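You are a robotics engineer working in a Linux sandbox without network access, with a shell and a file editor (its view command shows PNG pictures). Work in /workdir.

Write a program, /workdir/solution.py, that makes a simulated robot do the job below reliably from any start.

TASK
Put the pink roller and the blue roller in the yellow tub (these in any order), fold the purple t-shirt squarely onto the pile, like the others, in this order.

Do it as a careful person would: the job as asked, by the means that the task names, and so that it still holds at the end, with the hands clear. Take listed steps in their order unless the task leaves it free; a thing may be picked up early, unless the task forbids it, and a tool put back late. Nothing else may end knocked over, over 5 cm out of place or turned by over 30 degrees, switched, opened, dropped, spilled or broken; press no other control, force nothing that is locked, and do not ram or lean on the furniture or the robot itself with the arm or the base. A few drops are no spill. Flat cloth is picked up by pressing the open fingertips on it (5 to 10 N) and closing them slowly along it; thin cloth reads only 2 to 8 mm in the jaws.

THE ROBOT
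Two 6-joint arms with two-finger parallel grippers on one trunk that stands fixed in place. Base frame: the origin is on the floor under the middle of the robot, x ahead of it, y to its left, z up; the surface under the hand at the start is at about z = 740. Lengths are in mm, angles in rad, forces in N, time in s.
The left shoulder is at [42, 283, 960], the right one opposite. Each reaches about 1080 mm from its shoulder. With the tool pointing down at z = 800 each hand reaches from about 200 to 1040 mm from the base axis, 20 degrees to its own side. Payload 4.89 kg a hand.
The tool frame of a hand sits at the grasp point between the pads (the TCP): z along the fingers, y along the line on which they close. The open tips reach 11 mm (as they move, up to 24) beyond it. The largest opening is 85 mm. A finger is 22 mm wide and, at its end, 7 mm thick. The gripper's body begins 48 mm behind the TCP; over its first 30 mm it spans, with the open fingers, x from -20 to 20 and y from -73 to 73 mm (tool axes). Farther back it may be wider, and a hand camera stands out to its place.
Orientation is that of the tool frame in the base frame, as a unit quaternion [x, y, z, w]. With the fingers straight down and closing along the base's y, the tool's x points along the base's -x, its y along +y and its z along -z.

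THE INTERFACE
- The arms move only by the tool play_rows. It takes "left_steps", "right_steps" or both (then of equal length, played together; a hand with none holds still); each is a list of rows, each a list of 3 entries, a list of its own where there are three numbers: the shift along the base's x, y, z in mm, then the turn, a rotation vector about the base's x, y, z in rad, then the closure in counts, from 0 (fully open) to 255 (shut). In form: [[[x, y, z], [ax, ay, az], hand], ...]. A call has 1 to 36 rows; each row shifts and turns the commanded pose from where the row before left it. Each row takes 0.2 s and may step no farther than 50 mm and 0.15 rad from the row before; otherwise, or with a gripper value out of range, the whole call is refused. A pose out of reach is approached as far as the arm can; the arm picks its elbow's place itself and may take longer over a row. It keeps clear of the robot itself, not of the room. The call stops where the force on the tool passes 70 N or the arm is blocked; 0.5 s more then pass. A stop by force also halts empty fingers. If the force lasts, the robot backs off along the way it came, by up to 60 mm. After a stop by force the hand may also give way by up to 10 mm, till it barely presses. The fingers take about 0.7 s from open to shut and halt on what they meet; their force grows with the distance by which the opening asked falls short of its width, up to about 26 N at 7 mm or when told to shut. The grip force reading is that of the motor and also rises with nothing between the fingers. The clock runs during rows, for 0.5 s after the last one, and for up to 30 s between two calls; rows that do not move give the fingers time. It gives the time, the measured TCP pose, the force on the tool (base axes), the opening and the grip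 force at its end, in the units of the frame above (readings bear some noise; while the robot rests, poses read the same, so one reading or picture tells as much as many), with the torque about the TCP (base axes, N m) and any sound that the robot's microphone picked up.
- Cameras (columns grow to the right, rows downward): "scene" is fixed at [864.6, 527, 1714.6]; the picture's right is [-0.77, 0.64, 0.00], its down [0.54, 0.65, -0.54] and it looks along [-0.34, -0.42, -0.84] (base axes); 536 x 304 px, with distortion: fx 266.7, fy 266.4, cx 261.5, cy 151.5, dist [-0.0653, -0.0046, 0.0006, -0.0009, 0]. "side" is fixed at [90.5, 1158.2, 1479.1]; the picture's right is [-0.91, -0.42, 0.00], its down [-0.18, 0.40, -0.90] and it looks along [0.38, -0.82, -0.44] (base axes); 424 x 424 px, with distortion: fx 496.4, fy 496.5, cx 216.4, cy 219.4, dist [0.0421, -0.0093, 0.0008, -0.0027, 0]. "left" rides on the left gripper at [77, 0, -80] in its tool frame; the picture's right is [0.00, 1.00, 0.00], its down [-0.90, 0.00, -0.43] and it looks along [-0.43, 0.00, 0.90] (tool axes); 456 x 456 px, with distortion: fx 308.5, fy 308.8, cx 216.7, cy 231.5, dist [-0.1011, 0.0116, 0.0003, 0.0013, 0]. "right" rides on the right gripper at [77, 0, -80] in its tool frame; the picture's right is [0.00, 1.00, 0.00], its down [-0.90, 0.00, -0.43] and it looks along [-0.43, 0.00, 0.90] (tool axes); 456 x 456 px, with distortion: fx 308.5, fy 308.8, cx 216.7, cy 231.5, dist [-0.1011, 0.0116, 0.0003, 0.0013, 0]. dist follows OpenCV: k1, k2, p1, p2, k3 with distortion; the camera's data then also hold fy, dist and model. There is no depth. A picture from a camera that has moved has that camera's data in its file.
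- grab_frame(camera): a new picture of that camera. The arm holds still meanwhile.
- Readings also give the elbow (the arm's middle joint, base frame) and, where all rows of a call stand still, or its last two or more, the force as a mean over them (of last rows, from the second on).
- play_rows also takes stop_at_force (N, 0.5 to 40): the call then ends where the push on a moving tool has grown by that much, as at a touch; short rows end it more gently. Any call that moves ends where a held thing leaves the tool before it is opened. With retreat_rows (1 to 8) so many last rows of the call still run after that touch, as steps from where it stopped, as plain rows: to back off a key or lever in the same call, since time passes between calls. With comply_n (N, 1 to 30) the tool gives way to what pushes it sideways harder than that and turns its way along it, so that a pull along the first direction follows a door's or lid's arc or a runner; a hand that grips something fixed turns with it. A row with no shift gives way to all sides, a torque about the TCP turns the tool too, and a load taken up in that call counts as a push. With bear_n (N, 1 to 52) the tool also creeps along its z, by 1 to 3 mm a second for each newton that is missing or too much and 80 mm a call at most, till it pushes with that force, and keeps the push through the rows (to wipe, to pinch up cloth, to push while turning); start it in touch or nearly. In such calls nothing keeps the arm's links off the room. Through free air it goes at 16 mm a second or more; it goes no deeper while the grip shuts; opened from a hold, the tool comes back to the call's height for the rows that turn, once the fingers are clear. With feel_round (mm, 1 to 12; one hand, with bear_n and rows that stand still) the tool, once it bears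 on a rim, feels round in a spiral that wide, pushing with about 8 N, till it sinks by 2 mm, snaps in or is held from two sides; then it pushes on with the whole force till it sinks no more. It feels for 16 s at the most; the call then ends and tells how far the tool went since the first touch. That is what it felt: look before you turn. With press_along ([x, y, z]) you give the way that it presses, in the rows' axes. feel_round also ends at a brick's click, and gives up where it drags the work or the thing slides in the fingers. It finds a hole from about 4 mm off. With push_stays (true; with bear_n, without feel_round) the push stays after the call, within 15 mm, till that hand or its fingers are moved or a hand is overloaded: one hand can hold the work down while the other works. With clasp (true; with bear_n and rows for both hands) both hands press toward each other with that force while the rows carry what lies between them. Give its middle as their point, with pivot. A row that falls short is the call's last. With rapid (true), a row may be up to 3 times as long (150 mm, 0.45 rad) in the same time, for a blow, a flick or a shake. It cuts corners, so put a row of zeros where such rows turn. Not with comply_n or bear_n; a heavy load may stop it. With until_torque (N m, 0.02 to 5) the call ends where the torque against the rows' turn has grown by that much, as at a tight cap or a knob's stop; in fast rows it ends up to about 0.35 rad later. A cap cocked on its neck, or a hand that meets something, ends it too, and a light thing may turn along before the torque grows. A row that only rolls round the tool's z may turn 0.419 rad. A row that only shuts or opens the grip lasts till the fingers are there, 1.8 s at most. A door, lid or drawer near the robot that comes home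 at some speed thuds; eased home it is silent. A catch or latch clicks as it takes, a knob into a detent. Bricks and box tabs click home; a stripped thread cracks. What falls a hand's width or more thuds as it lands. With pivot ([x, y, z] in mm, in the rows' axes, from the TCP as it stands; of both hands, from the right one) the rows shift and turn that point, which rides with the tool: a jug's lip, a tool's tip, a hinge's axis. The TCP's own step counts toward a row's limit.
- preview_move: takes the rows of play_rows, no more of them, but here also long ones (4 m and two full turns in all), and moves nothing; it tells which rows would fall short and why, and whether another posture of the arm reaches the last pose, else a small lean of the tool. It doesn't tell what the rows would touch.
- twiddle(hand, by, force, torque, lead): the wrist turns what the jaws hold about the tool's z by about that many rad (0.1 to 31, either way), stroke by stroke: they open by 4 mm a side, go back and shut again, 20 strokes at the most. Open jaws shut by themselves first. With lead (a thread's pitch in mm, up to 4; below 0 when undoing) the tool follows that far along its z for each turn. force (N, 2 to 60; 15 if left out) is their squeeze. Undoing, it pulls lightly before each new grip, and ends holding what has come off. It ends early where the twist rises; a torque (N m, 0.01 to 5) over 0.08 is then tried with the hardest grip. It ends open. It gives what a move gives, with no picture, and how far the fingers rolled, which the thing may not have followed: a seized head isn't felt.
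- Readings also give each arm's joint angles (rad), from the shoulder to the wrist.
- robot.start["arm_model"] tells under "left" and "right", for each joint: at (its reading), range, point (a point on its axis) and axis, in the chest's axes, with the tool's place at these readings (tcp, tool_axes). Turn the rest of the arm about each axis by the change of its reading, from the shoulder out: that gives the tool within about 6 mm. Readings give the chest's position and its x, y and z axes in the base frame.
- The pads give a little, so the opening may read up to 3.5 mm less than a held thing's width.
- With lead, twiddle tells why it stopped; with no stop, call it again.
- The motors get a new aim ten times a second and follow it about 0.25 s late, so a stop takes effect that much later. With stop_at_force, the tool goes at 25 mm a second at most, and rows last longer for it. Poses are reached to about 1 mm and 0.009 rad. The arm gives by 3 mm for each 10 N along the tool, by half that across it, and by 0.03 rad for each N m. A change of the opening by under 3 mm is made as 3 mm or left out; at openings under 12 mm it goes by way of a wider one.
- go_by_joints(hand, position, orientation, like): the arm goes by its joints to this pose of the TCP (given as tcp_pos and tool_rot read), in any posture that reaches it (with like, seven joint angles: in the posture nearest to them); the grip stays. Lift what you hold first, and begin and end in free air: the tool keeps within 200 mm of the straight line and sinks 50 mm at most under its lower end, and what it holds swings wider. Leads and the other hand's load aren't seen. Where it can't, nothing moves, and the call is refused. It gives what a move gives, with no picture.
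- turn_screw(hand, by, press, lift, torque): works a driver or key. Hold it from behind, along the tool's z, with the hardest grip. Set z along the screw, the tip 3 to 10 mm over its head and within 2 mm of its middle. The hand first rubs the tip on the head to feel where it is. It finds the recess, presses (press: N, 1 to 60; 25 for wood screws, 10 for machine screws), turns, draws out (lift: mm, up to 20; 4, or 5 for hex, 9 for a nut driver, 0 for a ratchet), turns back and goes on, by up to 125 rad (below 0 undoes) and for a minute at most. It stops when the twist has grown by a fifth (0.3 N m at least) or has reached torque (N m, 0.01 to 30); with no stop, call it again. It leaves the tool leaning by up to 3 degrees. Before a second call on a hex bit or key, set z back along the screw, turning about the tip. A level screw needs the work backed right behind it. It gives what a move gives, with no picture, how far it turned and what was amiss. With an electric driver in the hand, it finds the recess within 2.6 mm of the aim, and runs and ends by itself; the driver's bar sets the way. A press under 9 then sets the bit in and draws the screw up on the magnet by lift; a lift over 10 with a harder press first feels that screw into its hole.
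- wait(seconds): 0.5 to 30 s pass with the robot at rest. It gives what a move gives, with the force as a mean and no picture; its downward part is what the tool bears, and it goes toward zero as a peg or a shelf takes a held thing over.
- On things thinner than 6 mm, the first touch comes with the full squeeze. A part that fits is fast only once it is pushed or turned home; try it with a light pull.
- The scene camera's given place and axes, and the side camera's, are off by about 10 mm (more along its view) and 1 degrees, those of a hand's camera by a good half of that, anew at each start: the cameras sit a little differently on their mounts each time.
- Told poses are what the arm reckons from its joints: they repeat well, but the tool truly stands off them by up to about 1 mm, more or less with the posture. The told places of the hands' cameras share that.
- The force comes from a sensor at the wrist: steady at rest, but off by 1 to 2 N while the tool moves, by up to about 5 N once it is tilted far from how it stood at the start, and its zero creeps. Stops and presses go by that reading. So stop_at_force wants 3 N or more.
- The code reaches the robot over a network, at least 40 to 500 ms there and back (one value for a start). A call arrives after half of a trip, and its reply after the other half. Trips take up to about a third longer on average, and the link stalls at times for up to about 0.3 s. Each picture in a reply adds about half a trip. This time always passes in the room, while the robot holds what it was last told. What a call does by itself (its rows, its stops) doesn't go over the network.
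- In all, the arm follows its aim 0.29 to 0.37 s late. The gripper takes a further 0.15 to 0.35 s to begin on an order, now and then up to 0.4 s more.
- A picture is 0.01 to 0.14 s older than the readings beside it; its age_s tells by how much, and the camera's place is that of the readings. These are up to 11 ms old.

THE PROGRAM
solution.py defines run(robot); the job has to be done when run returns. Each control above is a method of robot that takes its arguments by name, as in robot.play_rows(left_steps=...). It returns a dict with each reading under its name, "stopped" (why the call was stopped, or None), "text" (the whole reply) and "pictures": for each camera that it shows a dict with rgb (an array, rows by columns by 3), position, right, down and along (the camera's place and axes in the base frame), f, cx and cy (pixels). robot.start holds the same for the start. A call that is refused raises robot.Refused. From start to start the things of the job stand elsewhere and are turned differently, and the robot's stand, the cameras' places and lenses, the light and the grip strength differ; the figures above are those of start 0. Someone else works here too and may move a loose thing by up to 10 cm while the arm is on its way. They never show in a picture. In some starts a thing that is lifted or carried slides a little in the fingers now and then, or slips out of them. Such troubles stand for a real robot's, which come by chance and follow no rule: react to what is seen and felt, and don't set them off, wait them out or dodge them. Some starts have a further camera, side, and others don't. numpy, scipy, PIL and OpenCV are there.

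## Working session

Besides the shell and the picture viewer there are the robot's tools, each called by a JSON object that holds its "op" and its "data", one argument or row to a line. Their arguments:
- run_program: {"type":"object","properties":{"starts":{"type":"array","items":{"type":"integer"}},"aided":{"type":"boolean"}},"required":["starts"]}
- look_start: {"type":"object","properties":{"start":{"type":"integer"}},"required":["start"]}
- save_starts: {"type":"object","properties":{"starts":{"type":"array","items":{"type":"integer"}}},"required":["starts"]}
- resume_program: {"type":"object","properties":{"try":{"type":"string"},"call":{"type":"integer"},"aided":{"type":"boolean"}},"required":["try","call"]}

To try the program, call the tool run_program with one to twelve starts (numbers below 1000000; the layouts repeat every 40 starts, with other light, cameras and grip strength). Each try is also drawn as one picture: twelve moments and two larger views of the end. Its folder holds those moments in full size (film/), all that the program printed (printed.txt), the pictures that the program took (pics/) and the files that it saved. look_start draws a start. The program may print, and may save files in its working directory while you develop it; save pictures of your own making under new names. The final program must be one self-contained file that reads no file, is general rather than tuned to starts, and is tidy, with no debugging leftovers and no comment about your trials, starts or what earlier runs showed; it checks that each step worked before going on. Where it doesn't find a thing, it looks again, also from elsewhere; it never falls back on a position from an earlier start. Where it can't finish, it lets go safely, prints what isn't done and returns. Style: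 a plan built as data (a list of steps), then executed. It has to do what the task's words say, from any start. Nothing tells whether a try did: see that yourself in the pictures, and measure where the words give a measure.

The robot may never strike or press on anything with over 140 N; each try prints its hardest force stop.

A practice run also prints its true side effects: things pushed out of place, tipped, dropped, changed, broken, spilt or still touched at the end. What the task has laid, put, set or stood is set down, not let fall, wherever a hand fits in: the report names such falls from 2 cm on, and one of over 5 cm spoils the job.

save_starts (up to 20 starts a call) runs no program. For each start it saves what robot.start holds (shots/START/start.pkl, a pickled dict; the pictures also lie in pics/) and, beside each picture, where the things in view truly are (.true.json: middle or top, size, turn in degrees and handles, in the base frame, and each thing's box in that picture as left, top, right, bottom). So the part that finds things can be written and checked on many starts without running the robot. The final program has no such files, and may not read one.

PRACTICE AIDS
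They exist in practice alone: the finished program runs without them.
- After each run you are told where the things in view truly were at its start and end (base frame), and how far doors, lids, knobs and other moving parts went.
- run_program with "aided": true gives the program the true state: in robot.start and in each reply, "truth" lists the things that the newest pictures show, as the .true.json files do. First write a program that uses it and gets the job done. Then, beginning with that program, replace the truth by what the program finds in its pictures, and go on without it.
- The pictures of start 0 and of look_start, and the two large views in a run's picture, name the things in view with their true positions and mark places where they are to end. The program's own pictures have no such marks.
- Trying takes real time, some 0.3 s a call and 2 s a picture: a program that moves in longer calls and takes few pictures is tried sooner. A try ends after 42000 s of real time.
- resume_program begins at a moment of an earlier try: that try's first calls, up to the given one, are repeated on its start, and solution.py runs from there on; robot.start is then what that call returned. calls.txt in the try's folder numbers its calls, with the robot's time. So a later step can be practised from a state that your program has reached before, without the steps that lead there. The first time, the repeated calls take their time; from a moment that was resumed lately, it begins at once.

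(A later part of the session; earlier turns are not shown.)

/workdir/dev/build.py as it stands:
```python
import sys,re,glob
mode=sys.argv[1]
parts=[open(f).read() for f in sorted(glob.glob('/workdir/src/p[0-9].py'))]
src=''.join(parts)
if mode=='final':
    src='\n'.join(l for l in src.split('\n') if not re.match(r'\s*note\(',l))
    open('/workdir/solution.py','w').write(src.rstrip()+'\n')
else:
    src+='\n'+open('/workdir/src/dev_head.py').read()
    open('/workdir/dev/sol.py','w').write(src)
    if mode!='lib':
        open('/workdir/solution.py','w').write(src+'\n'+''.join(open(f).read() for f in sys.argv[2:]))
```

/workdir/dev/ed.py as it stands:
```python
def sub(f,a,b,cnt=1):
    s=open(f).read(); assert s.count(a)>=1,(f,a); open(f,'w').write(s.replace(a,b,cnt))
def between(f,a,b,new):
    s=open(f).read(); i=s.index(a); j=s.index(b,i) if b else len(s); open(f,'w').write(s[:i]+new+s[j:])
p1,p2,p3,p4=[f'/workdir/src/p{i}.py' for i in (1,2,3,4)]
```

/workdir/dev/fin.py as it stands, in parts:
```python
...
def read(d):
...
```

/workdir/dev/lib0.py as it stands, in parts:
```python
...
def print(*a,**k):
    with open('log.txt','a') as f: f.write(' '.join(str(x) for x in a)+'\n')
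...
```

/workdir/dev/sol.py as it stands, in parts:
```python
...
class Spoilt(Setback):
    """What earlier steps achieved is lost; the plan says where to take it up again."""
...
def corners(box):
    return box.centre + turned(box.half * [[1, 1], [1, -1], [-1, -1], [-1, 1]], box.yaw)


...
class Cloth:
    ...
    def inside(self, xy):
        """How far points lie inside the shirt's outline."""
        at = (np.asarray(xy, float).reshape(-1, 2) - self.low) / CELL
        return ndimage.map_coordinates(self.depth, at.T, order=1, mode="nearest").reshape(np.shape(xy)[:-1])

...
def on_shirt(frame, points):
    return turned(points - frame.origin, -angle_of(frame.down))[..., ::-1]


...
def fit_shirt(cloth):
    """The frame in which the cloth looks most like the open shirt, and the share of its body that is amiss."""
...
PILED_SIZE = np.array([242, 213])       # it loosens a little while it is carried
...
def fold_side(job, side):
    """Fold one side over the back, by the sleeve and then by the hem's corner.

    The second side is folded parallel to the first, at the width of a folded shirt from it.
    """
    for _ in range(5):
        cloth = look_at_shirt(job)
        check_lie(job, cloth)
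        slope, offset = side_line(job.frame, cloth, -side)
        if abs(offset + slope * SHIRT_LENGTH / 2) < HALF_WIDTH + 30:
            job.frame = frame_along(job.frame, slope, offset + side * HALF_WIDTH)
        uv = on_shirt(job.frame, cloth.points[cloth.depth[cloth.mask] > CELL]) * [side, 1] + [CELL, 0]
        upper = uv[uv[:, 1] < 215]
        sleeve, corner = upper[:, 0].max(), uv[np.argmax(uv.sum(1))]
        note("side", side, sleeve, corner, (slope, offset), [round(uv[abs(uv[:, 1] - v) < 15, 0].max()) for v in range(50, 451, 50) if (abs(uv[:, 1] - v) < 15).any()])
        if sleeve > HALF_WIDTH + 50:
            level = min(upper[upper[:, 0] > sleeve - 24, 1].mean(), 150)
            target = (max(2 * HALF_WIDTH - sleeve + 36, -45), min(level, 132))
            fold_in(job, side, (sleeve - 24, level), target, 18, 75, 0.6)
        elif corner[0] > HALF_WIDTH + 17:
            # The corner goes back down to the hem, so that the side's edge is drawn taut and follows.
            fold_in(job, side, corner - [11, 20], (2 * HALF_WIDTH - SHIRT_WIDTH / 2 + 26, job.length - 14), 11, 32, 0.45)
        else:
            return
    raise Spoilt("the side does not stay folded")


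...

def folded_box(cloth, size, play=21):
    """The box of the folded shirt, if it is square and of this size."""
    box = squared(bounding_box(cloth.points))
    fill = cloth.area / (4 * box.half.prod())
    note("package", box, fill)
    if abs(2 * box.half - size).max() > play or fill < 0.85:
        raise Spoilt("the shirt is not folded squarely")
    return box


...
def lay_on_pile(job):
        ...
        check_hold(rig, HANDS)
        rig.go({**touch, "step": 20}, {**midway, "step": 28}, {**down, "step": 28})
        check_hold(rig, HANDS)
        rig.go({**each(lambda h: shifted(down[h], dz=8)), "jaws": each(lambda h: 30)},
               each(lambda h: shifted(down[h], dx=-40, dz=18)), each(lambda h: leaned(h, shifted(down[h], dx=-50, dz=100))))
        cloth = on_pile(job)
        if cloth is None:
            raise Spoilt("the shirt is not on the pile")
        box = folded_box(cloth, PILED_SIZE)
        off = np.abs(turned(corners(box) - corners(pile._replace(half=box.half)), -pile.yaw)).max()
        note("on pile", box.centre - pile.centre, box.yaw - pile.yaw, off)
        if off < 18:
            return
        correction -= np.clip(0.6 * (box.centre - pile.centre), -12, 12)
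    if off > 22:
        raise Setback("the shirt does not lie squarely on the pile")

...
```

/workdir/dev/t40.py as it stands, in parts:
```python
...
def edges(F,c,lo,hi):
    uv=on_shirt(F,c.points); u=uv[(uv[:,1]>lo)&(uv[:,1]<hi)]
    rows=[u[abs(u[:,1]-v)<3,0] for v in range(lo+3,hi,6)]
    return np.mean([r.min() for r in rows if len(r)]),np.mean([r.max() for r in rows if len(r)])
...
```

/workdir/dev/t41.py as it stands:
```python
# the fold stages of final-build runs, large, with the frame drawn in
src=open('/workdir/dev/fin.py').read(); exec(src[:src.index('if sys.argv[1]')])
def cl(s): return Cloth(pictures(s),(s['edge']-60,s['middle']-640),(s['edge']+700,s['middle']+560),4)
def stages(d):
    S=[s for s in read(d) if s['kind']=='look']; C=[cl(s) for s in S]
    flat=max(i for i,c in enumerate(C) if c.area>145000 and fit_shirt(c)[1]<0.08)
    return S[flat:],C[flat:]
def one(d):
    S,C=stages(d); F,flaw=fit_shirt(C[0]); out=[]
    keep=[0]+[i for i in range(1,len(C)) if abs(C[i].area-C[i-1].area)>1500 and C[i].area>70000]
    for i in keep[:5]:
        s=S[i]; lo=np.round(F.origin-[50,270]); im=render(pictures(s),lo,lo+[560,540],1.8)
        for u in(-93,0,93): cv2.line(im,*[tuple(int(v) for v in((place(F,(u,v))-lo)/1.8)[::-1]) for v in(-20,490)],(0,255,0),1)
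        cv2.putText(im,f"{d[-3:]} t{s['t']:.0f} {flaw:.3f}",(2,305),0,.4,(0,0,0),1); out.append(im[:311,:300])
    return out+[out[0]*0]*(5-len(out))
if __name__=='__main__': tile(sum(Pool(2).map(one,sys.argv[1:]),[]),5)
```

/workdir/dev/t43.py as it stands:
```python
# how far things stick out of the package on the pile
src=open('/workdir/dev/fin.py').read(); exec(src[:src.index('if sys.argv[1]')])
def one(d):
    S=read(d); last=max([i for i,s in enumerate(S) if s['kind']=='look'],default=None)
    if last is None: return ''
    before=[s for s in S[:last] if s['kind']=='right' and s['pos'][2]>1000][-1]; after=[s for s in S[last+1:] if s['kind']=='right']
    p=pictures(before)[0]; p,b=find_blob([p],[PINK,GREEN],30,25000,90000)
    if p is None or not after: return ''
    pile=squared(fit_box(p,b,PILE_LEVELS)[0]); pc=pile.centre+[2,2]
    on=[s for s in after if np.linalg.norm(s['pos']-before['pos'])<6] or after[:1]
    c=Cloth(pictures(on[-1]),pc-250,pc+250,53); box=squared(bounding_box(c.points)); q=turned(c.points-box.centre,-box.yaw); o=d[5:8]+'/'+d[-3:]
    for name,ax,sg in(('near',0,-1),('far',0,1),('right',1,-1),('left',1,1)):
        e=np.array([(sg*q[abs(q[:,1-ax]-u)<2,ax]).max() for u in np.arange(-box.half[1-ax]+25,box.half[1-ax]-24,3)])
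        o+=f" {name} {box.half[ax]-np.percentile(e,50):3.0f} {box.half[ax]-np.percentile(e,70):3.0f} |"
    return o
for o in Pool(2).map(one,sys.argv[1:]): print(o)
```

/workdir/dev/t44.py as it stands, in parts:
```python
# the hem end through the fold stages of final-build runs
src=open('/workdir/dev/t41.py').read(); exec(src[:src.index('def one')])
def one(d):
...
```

View /workdir/v/a.png

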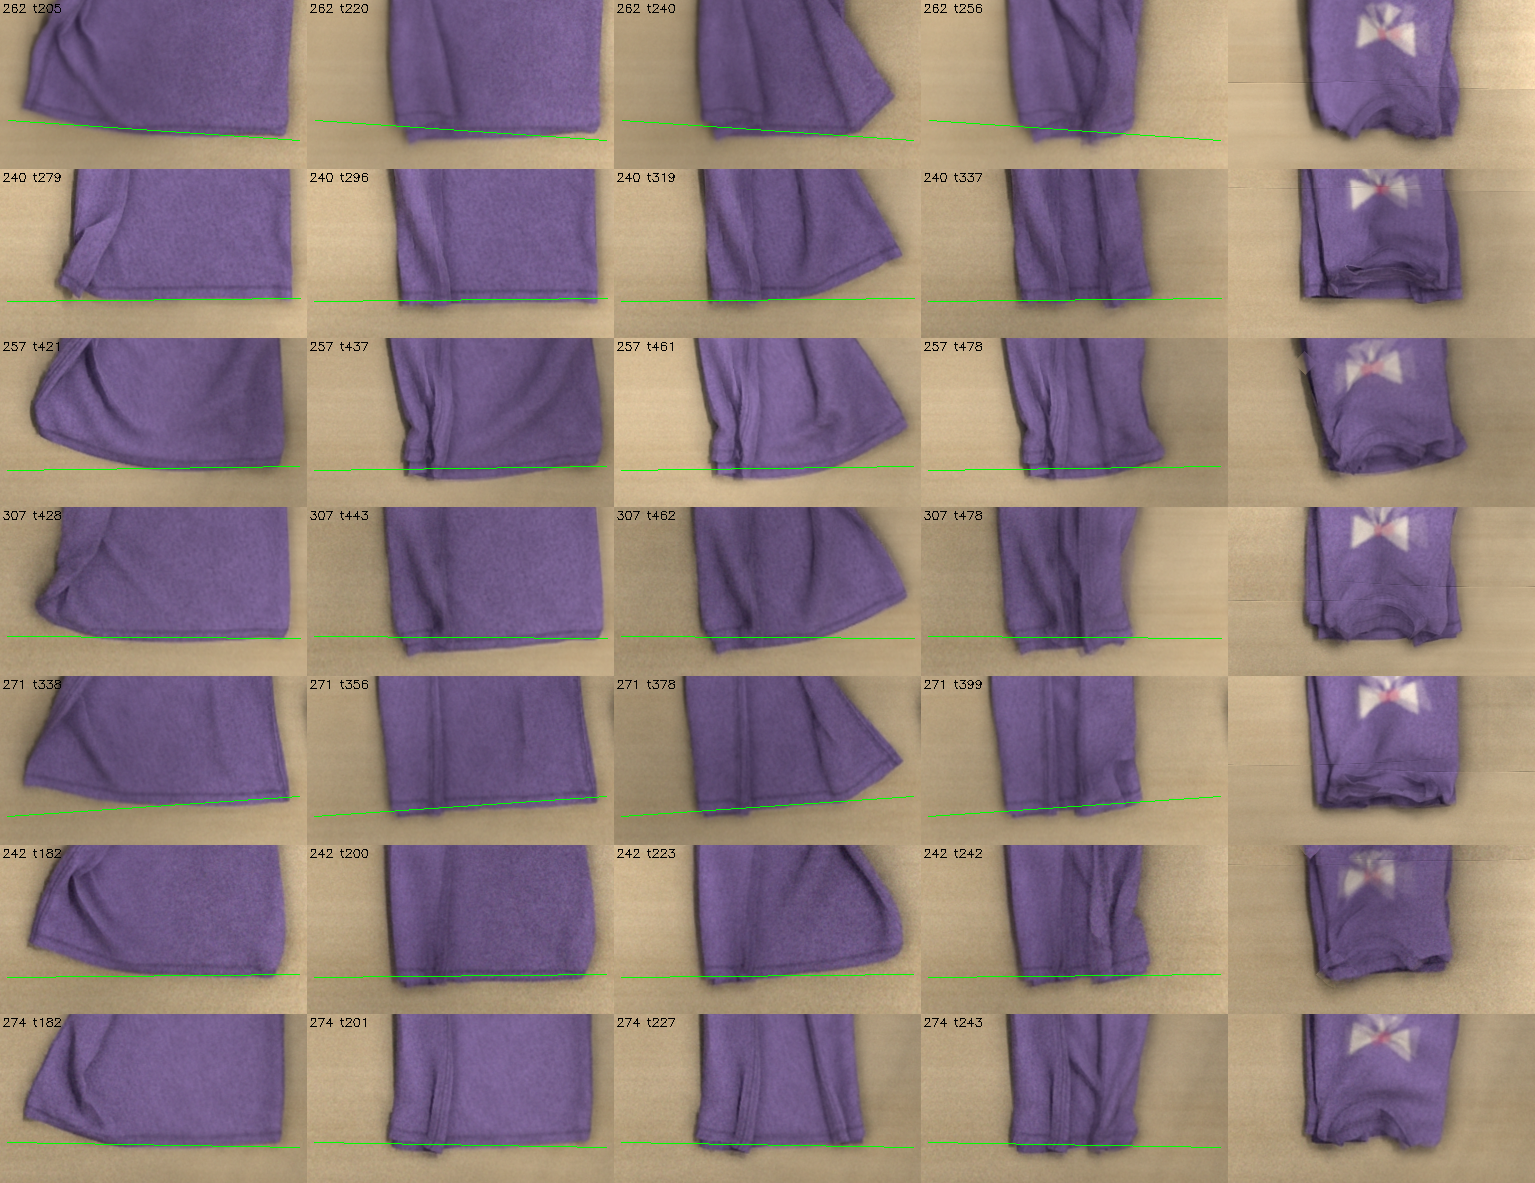

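```bash
cd /workdir && cat > dev/t45.py <<'EOF'
# corner folds: local hem before, tab tip after (relative to job.length)
src=open('/workdir/dev/t41.py').read(); exec(src[:src.index('def one')])
def prof(F,c,side,lo,hi):
    uv=on_shirt(F,c.points)*[side,1]; return np.array([uv[abs(uv[:,0]-u)<2,1].max(initial=0) for u in range(lo,hi,4)])
def one(d):
    try: S,C=stages(d)
    except ValueError: return []
    F,flaw=fit_shirt(C[0]); L=float(np.percentile(on_shirt(F,C[0].points)[:,1],99.3))+3; R=[]
    for a,b in zip(C,C[1:]):
        if b.area<70000: break
        for side in(-1,1):
            ua,ub=[on_shirt(F,c.points)*[side,1] for c in(a,b)]
            if ua[ua[:,1]<215,0].max()<143 and ua[ua[:,1]>330,0].max()>ub[ub[:,1]>330,0].max()+12:
                cor=ua[np.argmax(ua.sum(1))]
                R.append((int(d[-3:]),side,*cor-[0,L],np.median(prof(F,a,side,0,40))-L,prof(F,b,side,10,90).max()-L,np.median(prof(F,b,side,-12,12))-L,ub[abs(ub[:,1]-300)<60,0].max(),ub[ub[:,1]>420,0].max()))
    return R
R=np.array(sum(Pool(2).map(one,sys.argv[1:]),[])); np.set_printoptions(suppress=True,linewidth=150)
print('start side corner_u corner_v hem_before tip_after hem_after waist_edge hem_edge')
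for s in(-1,1): Q=R[R[:,1]==s]; print(Q.round()); print(Q.mean(0).round(1),Q.std(0).round(1),'tab',(Q[:,5]-Q[:,6]).mean().round(1),(Q[:,5]-Q[:,6]).std().round(1))
EOF
python3 dev/t45.py runs/028_* runs/029_*
```

```text
start side corner_u corner_v hem_before tip_after hem_after waist_edge hem_edge
[[217.  -1. 126. -21.  -7.  25.  22.  89.  61.]
 [220.  -1. 163. -44.  -1.   8.   8. 102.  99.]
 [221.  -1. 127. -18.  -6.  12.   6.  89.  77.]
 [223.  -1. 171. -41.  -5.  13.  -1.  97. 100.]
 [224.  -1. 160. -33.   1.  17.  11. 101.  85.]
 [226.  -1. 139. -10.   0.  12.  11. 105.  74.]
 [228.  -1. 149. -43.  -3.  13.   9.  95.  81.]
 [229.  -1. 140. -11.   1.  16.  10.  98.  82.]
 [230.  -1. 164. -31.   0.  11.   6.  98.  95.]
 [237.  -1. 176. -23.  -2.  18.   4.  99.  91.]
 [238.  -1. 160. -22.  -2.  16.  15. 108.  89.]
 [240.  -1. 119. -20.  -1.   7.   3.  93.  81.]
 [242.  -1. 154. -41.  -5.  14.   7.  96.  87.]
 [245.  -1. 142.  -2.   0.   9.   6. 104.  89.]
 [253.  -1. 163. -27.  -2.  16.   7. 107. 102.]
 [257.  -1. 144. -44.  -4.  14.  14.  96.  72.]
 [259.  -1. 141. -14.   1.  21.  15. 106.  76.]
 [262.  -1. 170. -19.   4.  20.   9. 107.  92.]
 [267.  -1. 157. -40.  -5.  11.   8.  94.  92.]
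 [271.  -1. 162. -39.  -7.  10.   3.  97.  92.]
 [274.  -1. 166. -36.   0.  11.   1.  89.  94.]
 [279.  -1. 157.  -1.   0.  10.   6. 109.  96.]
 [307.  -1. 152. -33.   3.  22.  15. 102.  92.]]
[245.6  -1.  152.4 -26.7  -1.7  14.2   8.5  99.1  87. ] [22.7  0.  15.  13.3  3.1  4.5  5.2  6.   9.8] tab 5.7 4.0
[[217.   1. 191. -54.  12.  18.  18.  99. 134.]
 [220.   1. 170. -67.  -4.   9.   6.  86.  99.]
 [221.   1. 178. -56.  -0.   8.   5.  97. 109.]
 [223.   1. 123. -21.  -4.  11.   5.  85.  54.]
 [224.   1. 191. -41.   3.   9.   7.  88. 110.]
 [229.   1. 117. -13.   6.  15.   7.  82.  86.]
 [230.   1. 146. -45.   0.   8.   4.  90.  97.]
 [237.   1. 172. -51.  -5.   8.   1.  89.  97.]
 [238.   1. 163. -45.  11.  13.  12.  78.  77.]
 [240.   1. 172. -57.  -3.  10.  -1.  90.  99.]
 [242.   1. 171. -30.  -2.   9.   4.  96.  96.]
 [245.   1. 151. -45.   3.  11.   6.  95.  99.]
 [253.   1. 165. -45.   2.  11.   6.  86.  88.]
 [257.   1. 180. -52.  10.  12.  12.  91. 115.]
 [262.   1. 117.  -9.   4.  16.   8.  78.  75.]
 [267.   1. 160. -32.   4.  26.  22.  93.  62.]
 [271.   1. 176. -46.   0.  13.   6.  90.  86.]
 [274.   1. 120.  -7.  -1.   8.   3.  97.  80.]
 [279.   1. 153. -36.   3.  13.   6.  93. 100.]
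 [307.   1. 172. -50.   7.  19.  11.  82.  72.]]
[246.8   1.  159.5 -40.1   2.4  12.3   7.4  89.2  91.7] [23.4  0.  22.9 16.3  4.9  4.5  5.3  6.  18.3] tab 4.9 2.8
```

```bash
cd /workdir && T0=125 T1=300 python3 dev/fin.py look runs/029_start271 runs/029_start307; sed -n 80,125p runs/029_start271/calls.txt | cut -c1-200
```

```text
80 135.7 s grab_frame
81 139.8 s play_rows
82 141.4 s play_rows
83 142.4 s play_rows
84 145.0 s play_rows
85 148.8 s play_rows
86 150.6 s play_rows
87 156.2 s play_rows
88 158.3 s play_rows
89 160.8 s play_rows
90 161.0 s grab_frame
91 161.1 s grab_frame
92 162.8 s play_rows
93 162.9 s grab_frame
94 163.2 s grab_frame
95 169.3 s play_rows
96 170.8 s play_rows
97 172.2 s play_rows
98 173.2 s play_rows
99 178.5 s play_rows
100 178.6 s grab_frame
101 178.8 s grab_frame
102 180.5 s play_rows
103 180.7 s grab_frame
104 180.8 s grab_frame
105 186.8 s play_rows
106 188.3 s play_rows
107 189.7 s play_rows
108 190.8 s play_rows
109 196.0 s play_rows
110 196.2 s grab_frame
111 196.4 s grab_frame
112 198.3 s play_rows
113 198.4 s grab_frame
114 198.6 s grab_frame
115 204.8 s play_rows
116 206.3 s play_rows
117 207.7 s play_rows
118 208.7 s play_rows
119 213.9 s play_rows
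120 214.1 s grab_frame
121 214.2 s grab_frame
122 216.0 s play_rows
123 216.1 s grab_frame
124 216.3 s grab_frame
125 219.6 s play_rows
```

View /workdir/v/a.png

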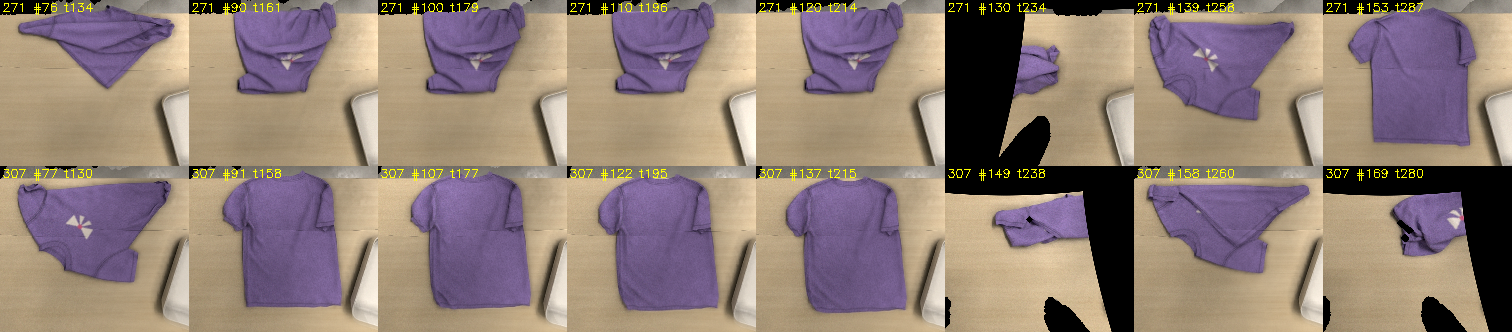

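```bash
cd /workdir && cp -r src src_029 && python3 - <<'EOF'
exec(open('dev/ed.py').read())
sub(p4,"job.length - 14), 11, 32, 0.45)","job.length - 23), 11, 32, 0.45)")
s=open(p4).read(); i=s.index("def folded_box"); print(s[i:i+700]); i=s.index("        box = folded_box(cloth, PILED_SIZE)"); print(s[i:i+600])
EOF
```

```text
def folded_box(cloth, size, play=21):
    """The box of the folded shirt, if it is square and of this size."""
    box = squared(bounding_box(cloth.points))
    fill = cloth.area / (4 * box.half.prod())
    note("package", box, fill)
    if abs(2 * box.half - size).max() > play or fill < 0.85:
        raise Spoilt("the shirt is not folded squarely")
    return box


# ---------------------------------------------------------------- the pile

SIDE_SLANT = 0.065      # a folded shirt's sides are not quite parallel


def laying_poses(pile):
    """The hands' poses above the pile, where the shirt's end touches it, and where it lies."""
    def both(ahead, height):
        return each(lambda h: l
        box = folded_box(cloth, PILED_SIZE)
        off = np.abs(turned(corners(box) - corners(pile._replace(half=box.half)), -pile.yaw)).max()
        note("on pile", box.centre - pile.centre, box.yaw - pile.yaw, off)
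        if off < 18:
            return
        correction -= np.clip(0.6 * (box.centre - pile.centre), -12, 12)
    if off > 22:
        raise Setback("the shirt does not lie squarely on the pile")


def check_all(job):
    """See that the rollers are still in the tub, and take the hands clear."""
    for colour in (PINK, BLUE):
        put_roller(job, colour)
    job.rig.go(ea
```

```bash
cd /workdir && python3 - <<'EOF'
exec(open('dev/ed.py').read())
sub(p4,'''        raise Spoilt("the shirt is not folded squarely")
    return box
''','''        raise Spoilt("the shirt is not folded squarely")
    return box


def sticks_out(cloth, box, most=15):
    """Whether no more than a corner or flap of the shirt is met this far inside one of its box's edges."""
    inner = corners(box._replace(half=box.half - most))
    return any((cloth.inside(np.linspace(a, b, 60)) > 0).mean() < 0.35 for a, b in zip(inner, np.roll(inner, 1, 0)))
''')
sub(p4,'''        box = folded_box(cloth, PILED_SIZE)
''','''        box = folded_box(cloth, PILED_SIZE)
        if sticks_out(cloth, box):
            raise Spoilt("a corner of the shirt sticks out")
''')
s=open('dev/t43.py').read()
s=s.replace("    return o\n","    return o+f' sticks {[m for m in range(4,26) if sticks_out(c,box,m)][-1:]}'\n")
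open('dev/t43.py','w').write(s)
EOF
python3 dev/t43.py runs/028_* runs/029_*
```

```text
028/217 near   2   1 | far   3   2 | right   6   5 | left   8   5 | sticks [6]
028/220 near   2   1 | far  10   6 | right   4   2 | left   7   4 | sticks [7]
028/221 near   1   1 | far  11   4 | right  12   5 | left  10   5 | sticks [8]
028/223 near   3   2 | far   5   2 | right  11   4 | left   2   1 | sticks [8]
028/224 near   7   3 | far   3   2 | right   1   1 | left  16   9 | sticks [10]
028/226 near   2   1 | far   9   6 | right   2   1 | left   4   3 | sticks [6]

028/228 near   2   1 | far  11   6 | right   8   5 | left   7   2 | sticks [6]
028/229 near   4   2 | far   7   7 | right   3   2 | left  16  12 | sticks [13]
028/230 near   5   3 | far   7   5 | right   2   2 | left   9   7 | sticks [7]
028/237 near   2   1 | far   7   5 | right   2   2 | left   6   2 | sticks [4]
028/238 near   1   0 | far   6   4 | right   6   2 | left   4   2 | sticks [4]
029/240 near   2   2 | far  16  14 | right   2   2 | left   2   2 | sticks [14]
029/242 near   1   1 | far   8   7 | right   3   2 | left   3   2 | sticks [6]
029/245 near   2   2 | far  10   6 | right   5   4 | left   5   1 | sticks [7]
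029/253 near   1   1 | far   9   8 | right   8   4 | left   3   2 | sticks [7]
029/257 near  -0  -0 | far  14  12 | right   6   4 | left  10   8 | sticks [13]
029/259 near   8   5 | far   4   2 | right   4   3 | left   5   4 | sticks []
029/262 near   2   0 | far  22  18 | right   2  -0 | left   2  -0 | sticks [16]
029/267 near   4   2 | far   6   4 | right   3   2 | left   9   6 | sticks [6]
029/271 near   2   2 | far  10   8 | right   8   4 | left   4   2 | sticks [9]
029/274 near   2   1 | far   6   4 | right   5   4 | left   6   3 | sticks []
029/279 near   2   2 | far   8   6 | right   6   3 | left   8   5 | sticks [6]
029/307 near   1   1 | far  12  10 | right   5   3 | left  11   5 | sticks [10]
```

```bash
cd /workdir && python3 dev/build.py final && python3 dev/lint.py && diff final_029.py solution.py
```

```text
undefined []
unused ['run', '_', '__init__']
attrs unused set()
1246c1246
<             fold_in(job, side, corner - [11, 20], (2 * HALF_WIDTH - SHIRT_WIDTH / 2 + 26, job.length - 14), 11, 32, 0.45)
---
>             fold_in(job, side, corner - [11, 20], (2 * HALF_WIDTH - SHIRT_WIDTH / 2 + 26, job.length - 23), 11, 32, 0.45)
1302a1303,1308
> def sticks_out(cloth, box, most=15):
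>     """Whether no more than a corner or flap of the shirt is met this far inside one of its box's edges."""
>     inner = corners(box._replace(half=box.half - most))
>     return any((cloth.inside(np.linspace(a, b, 60)) > 0).mean() < 0.35 for a, b in zip(inner, np.roll(inner, 1, 0)))
> 
> 
1421a1428,1429
>         if sticks_out(cloth, box):
>             raise Spoilt("a corner of the shirt sticks out")
```

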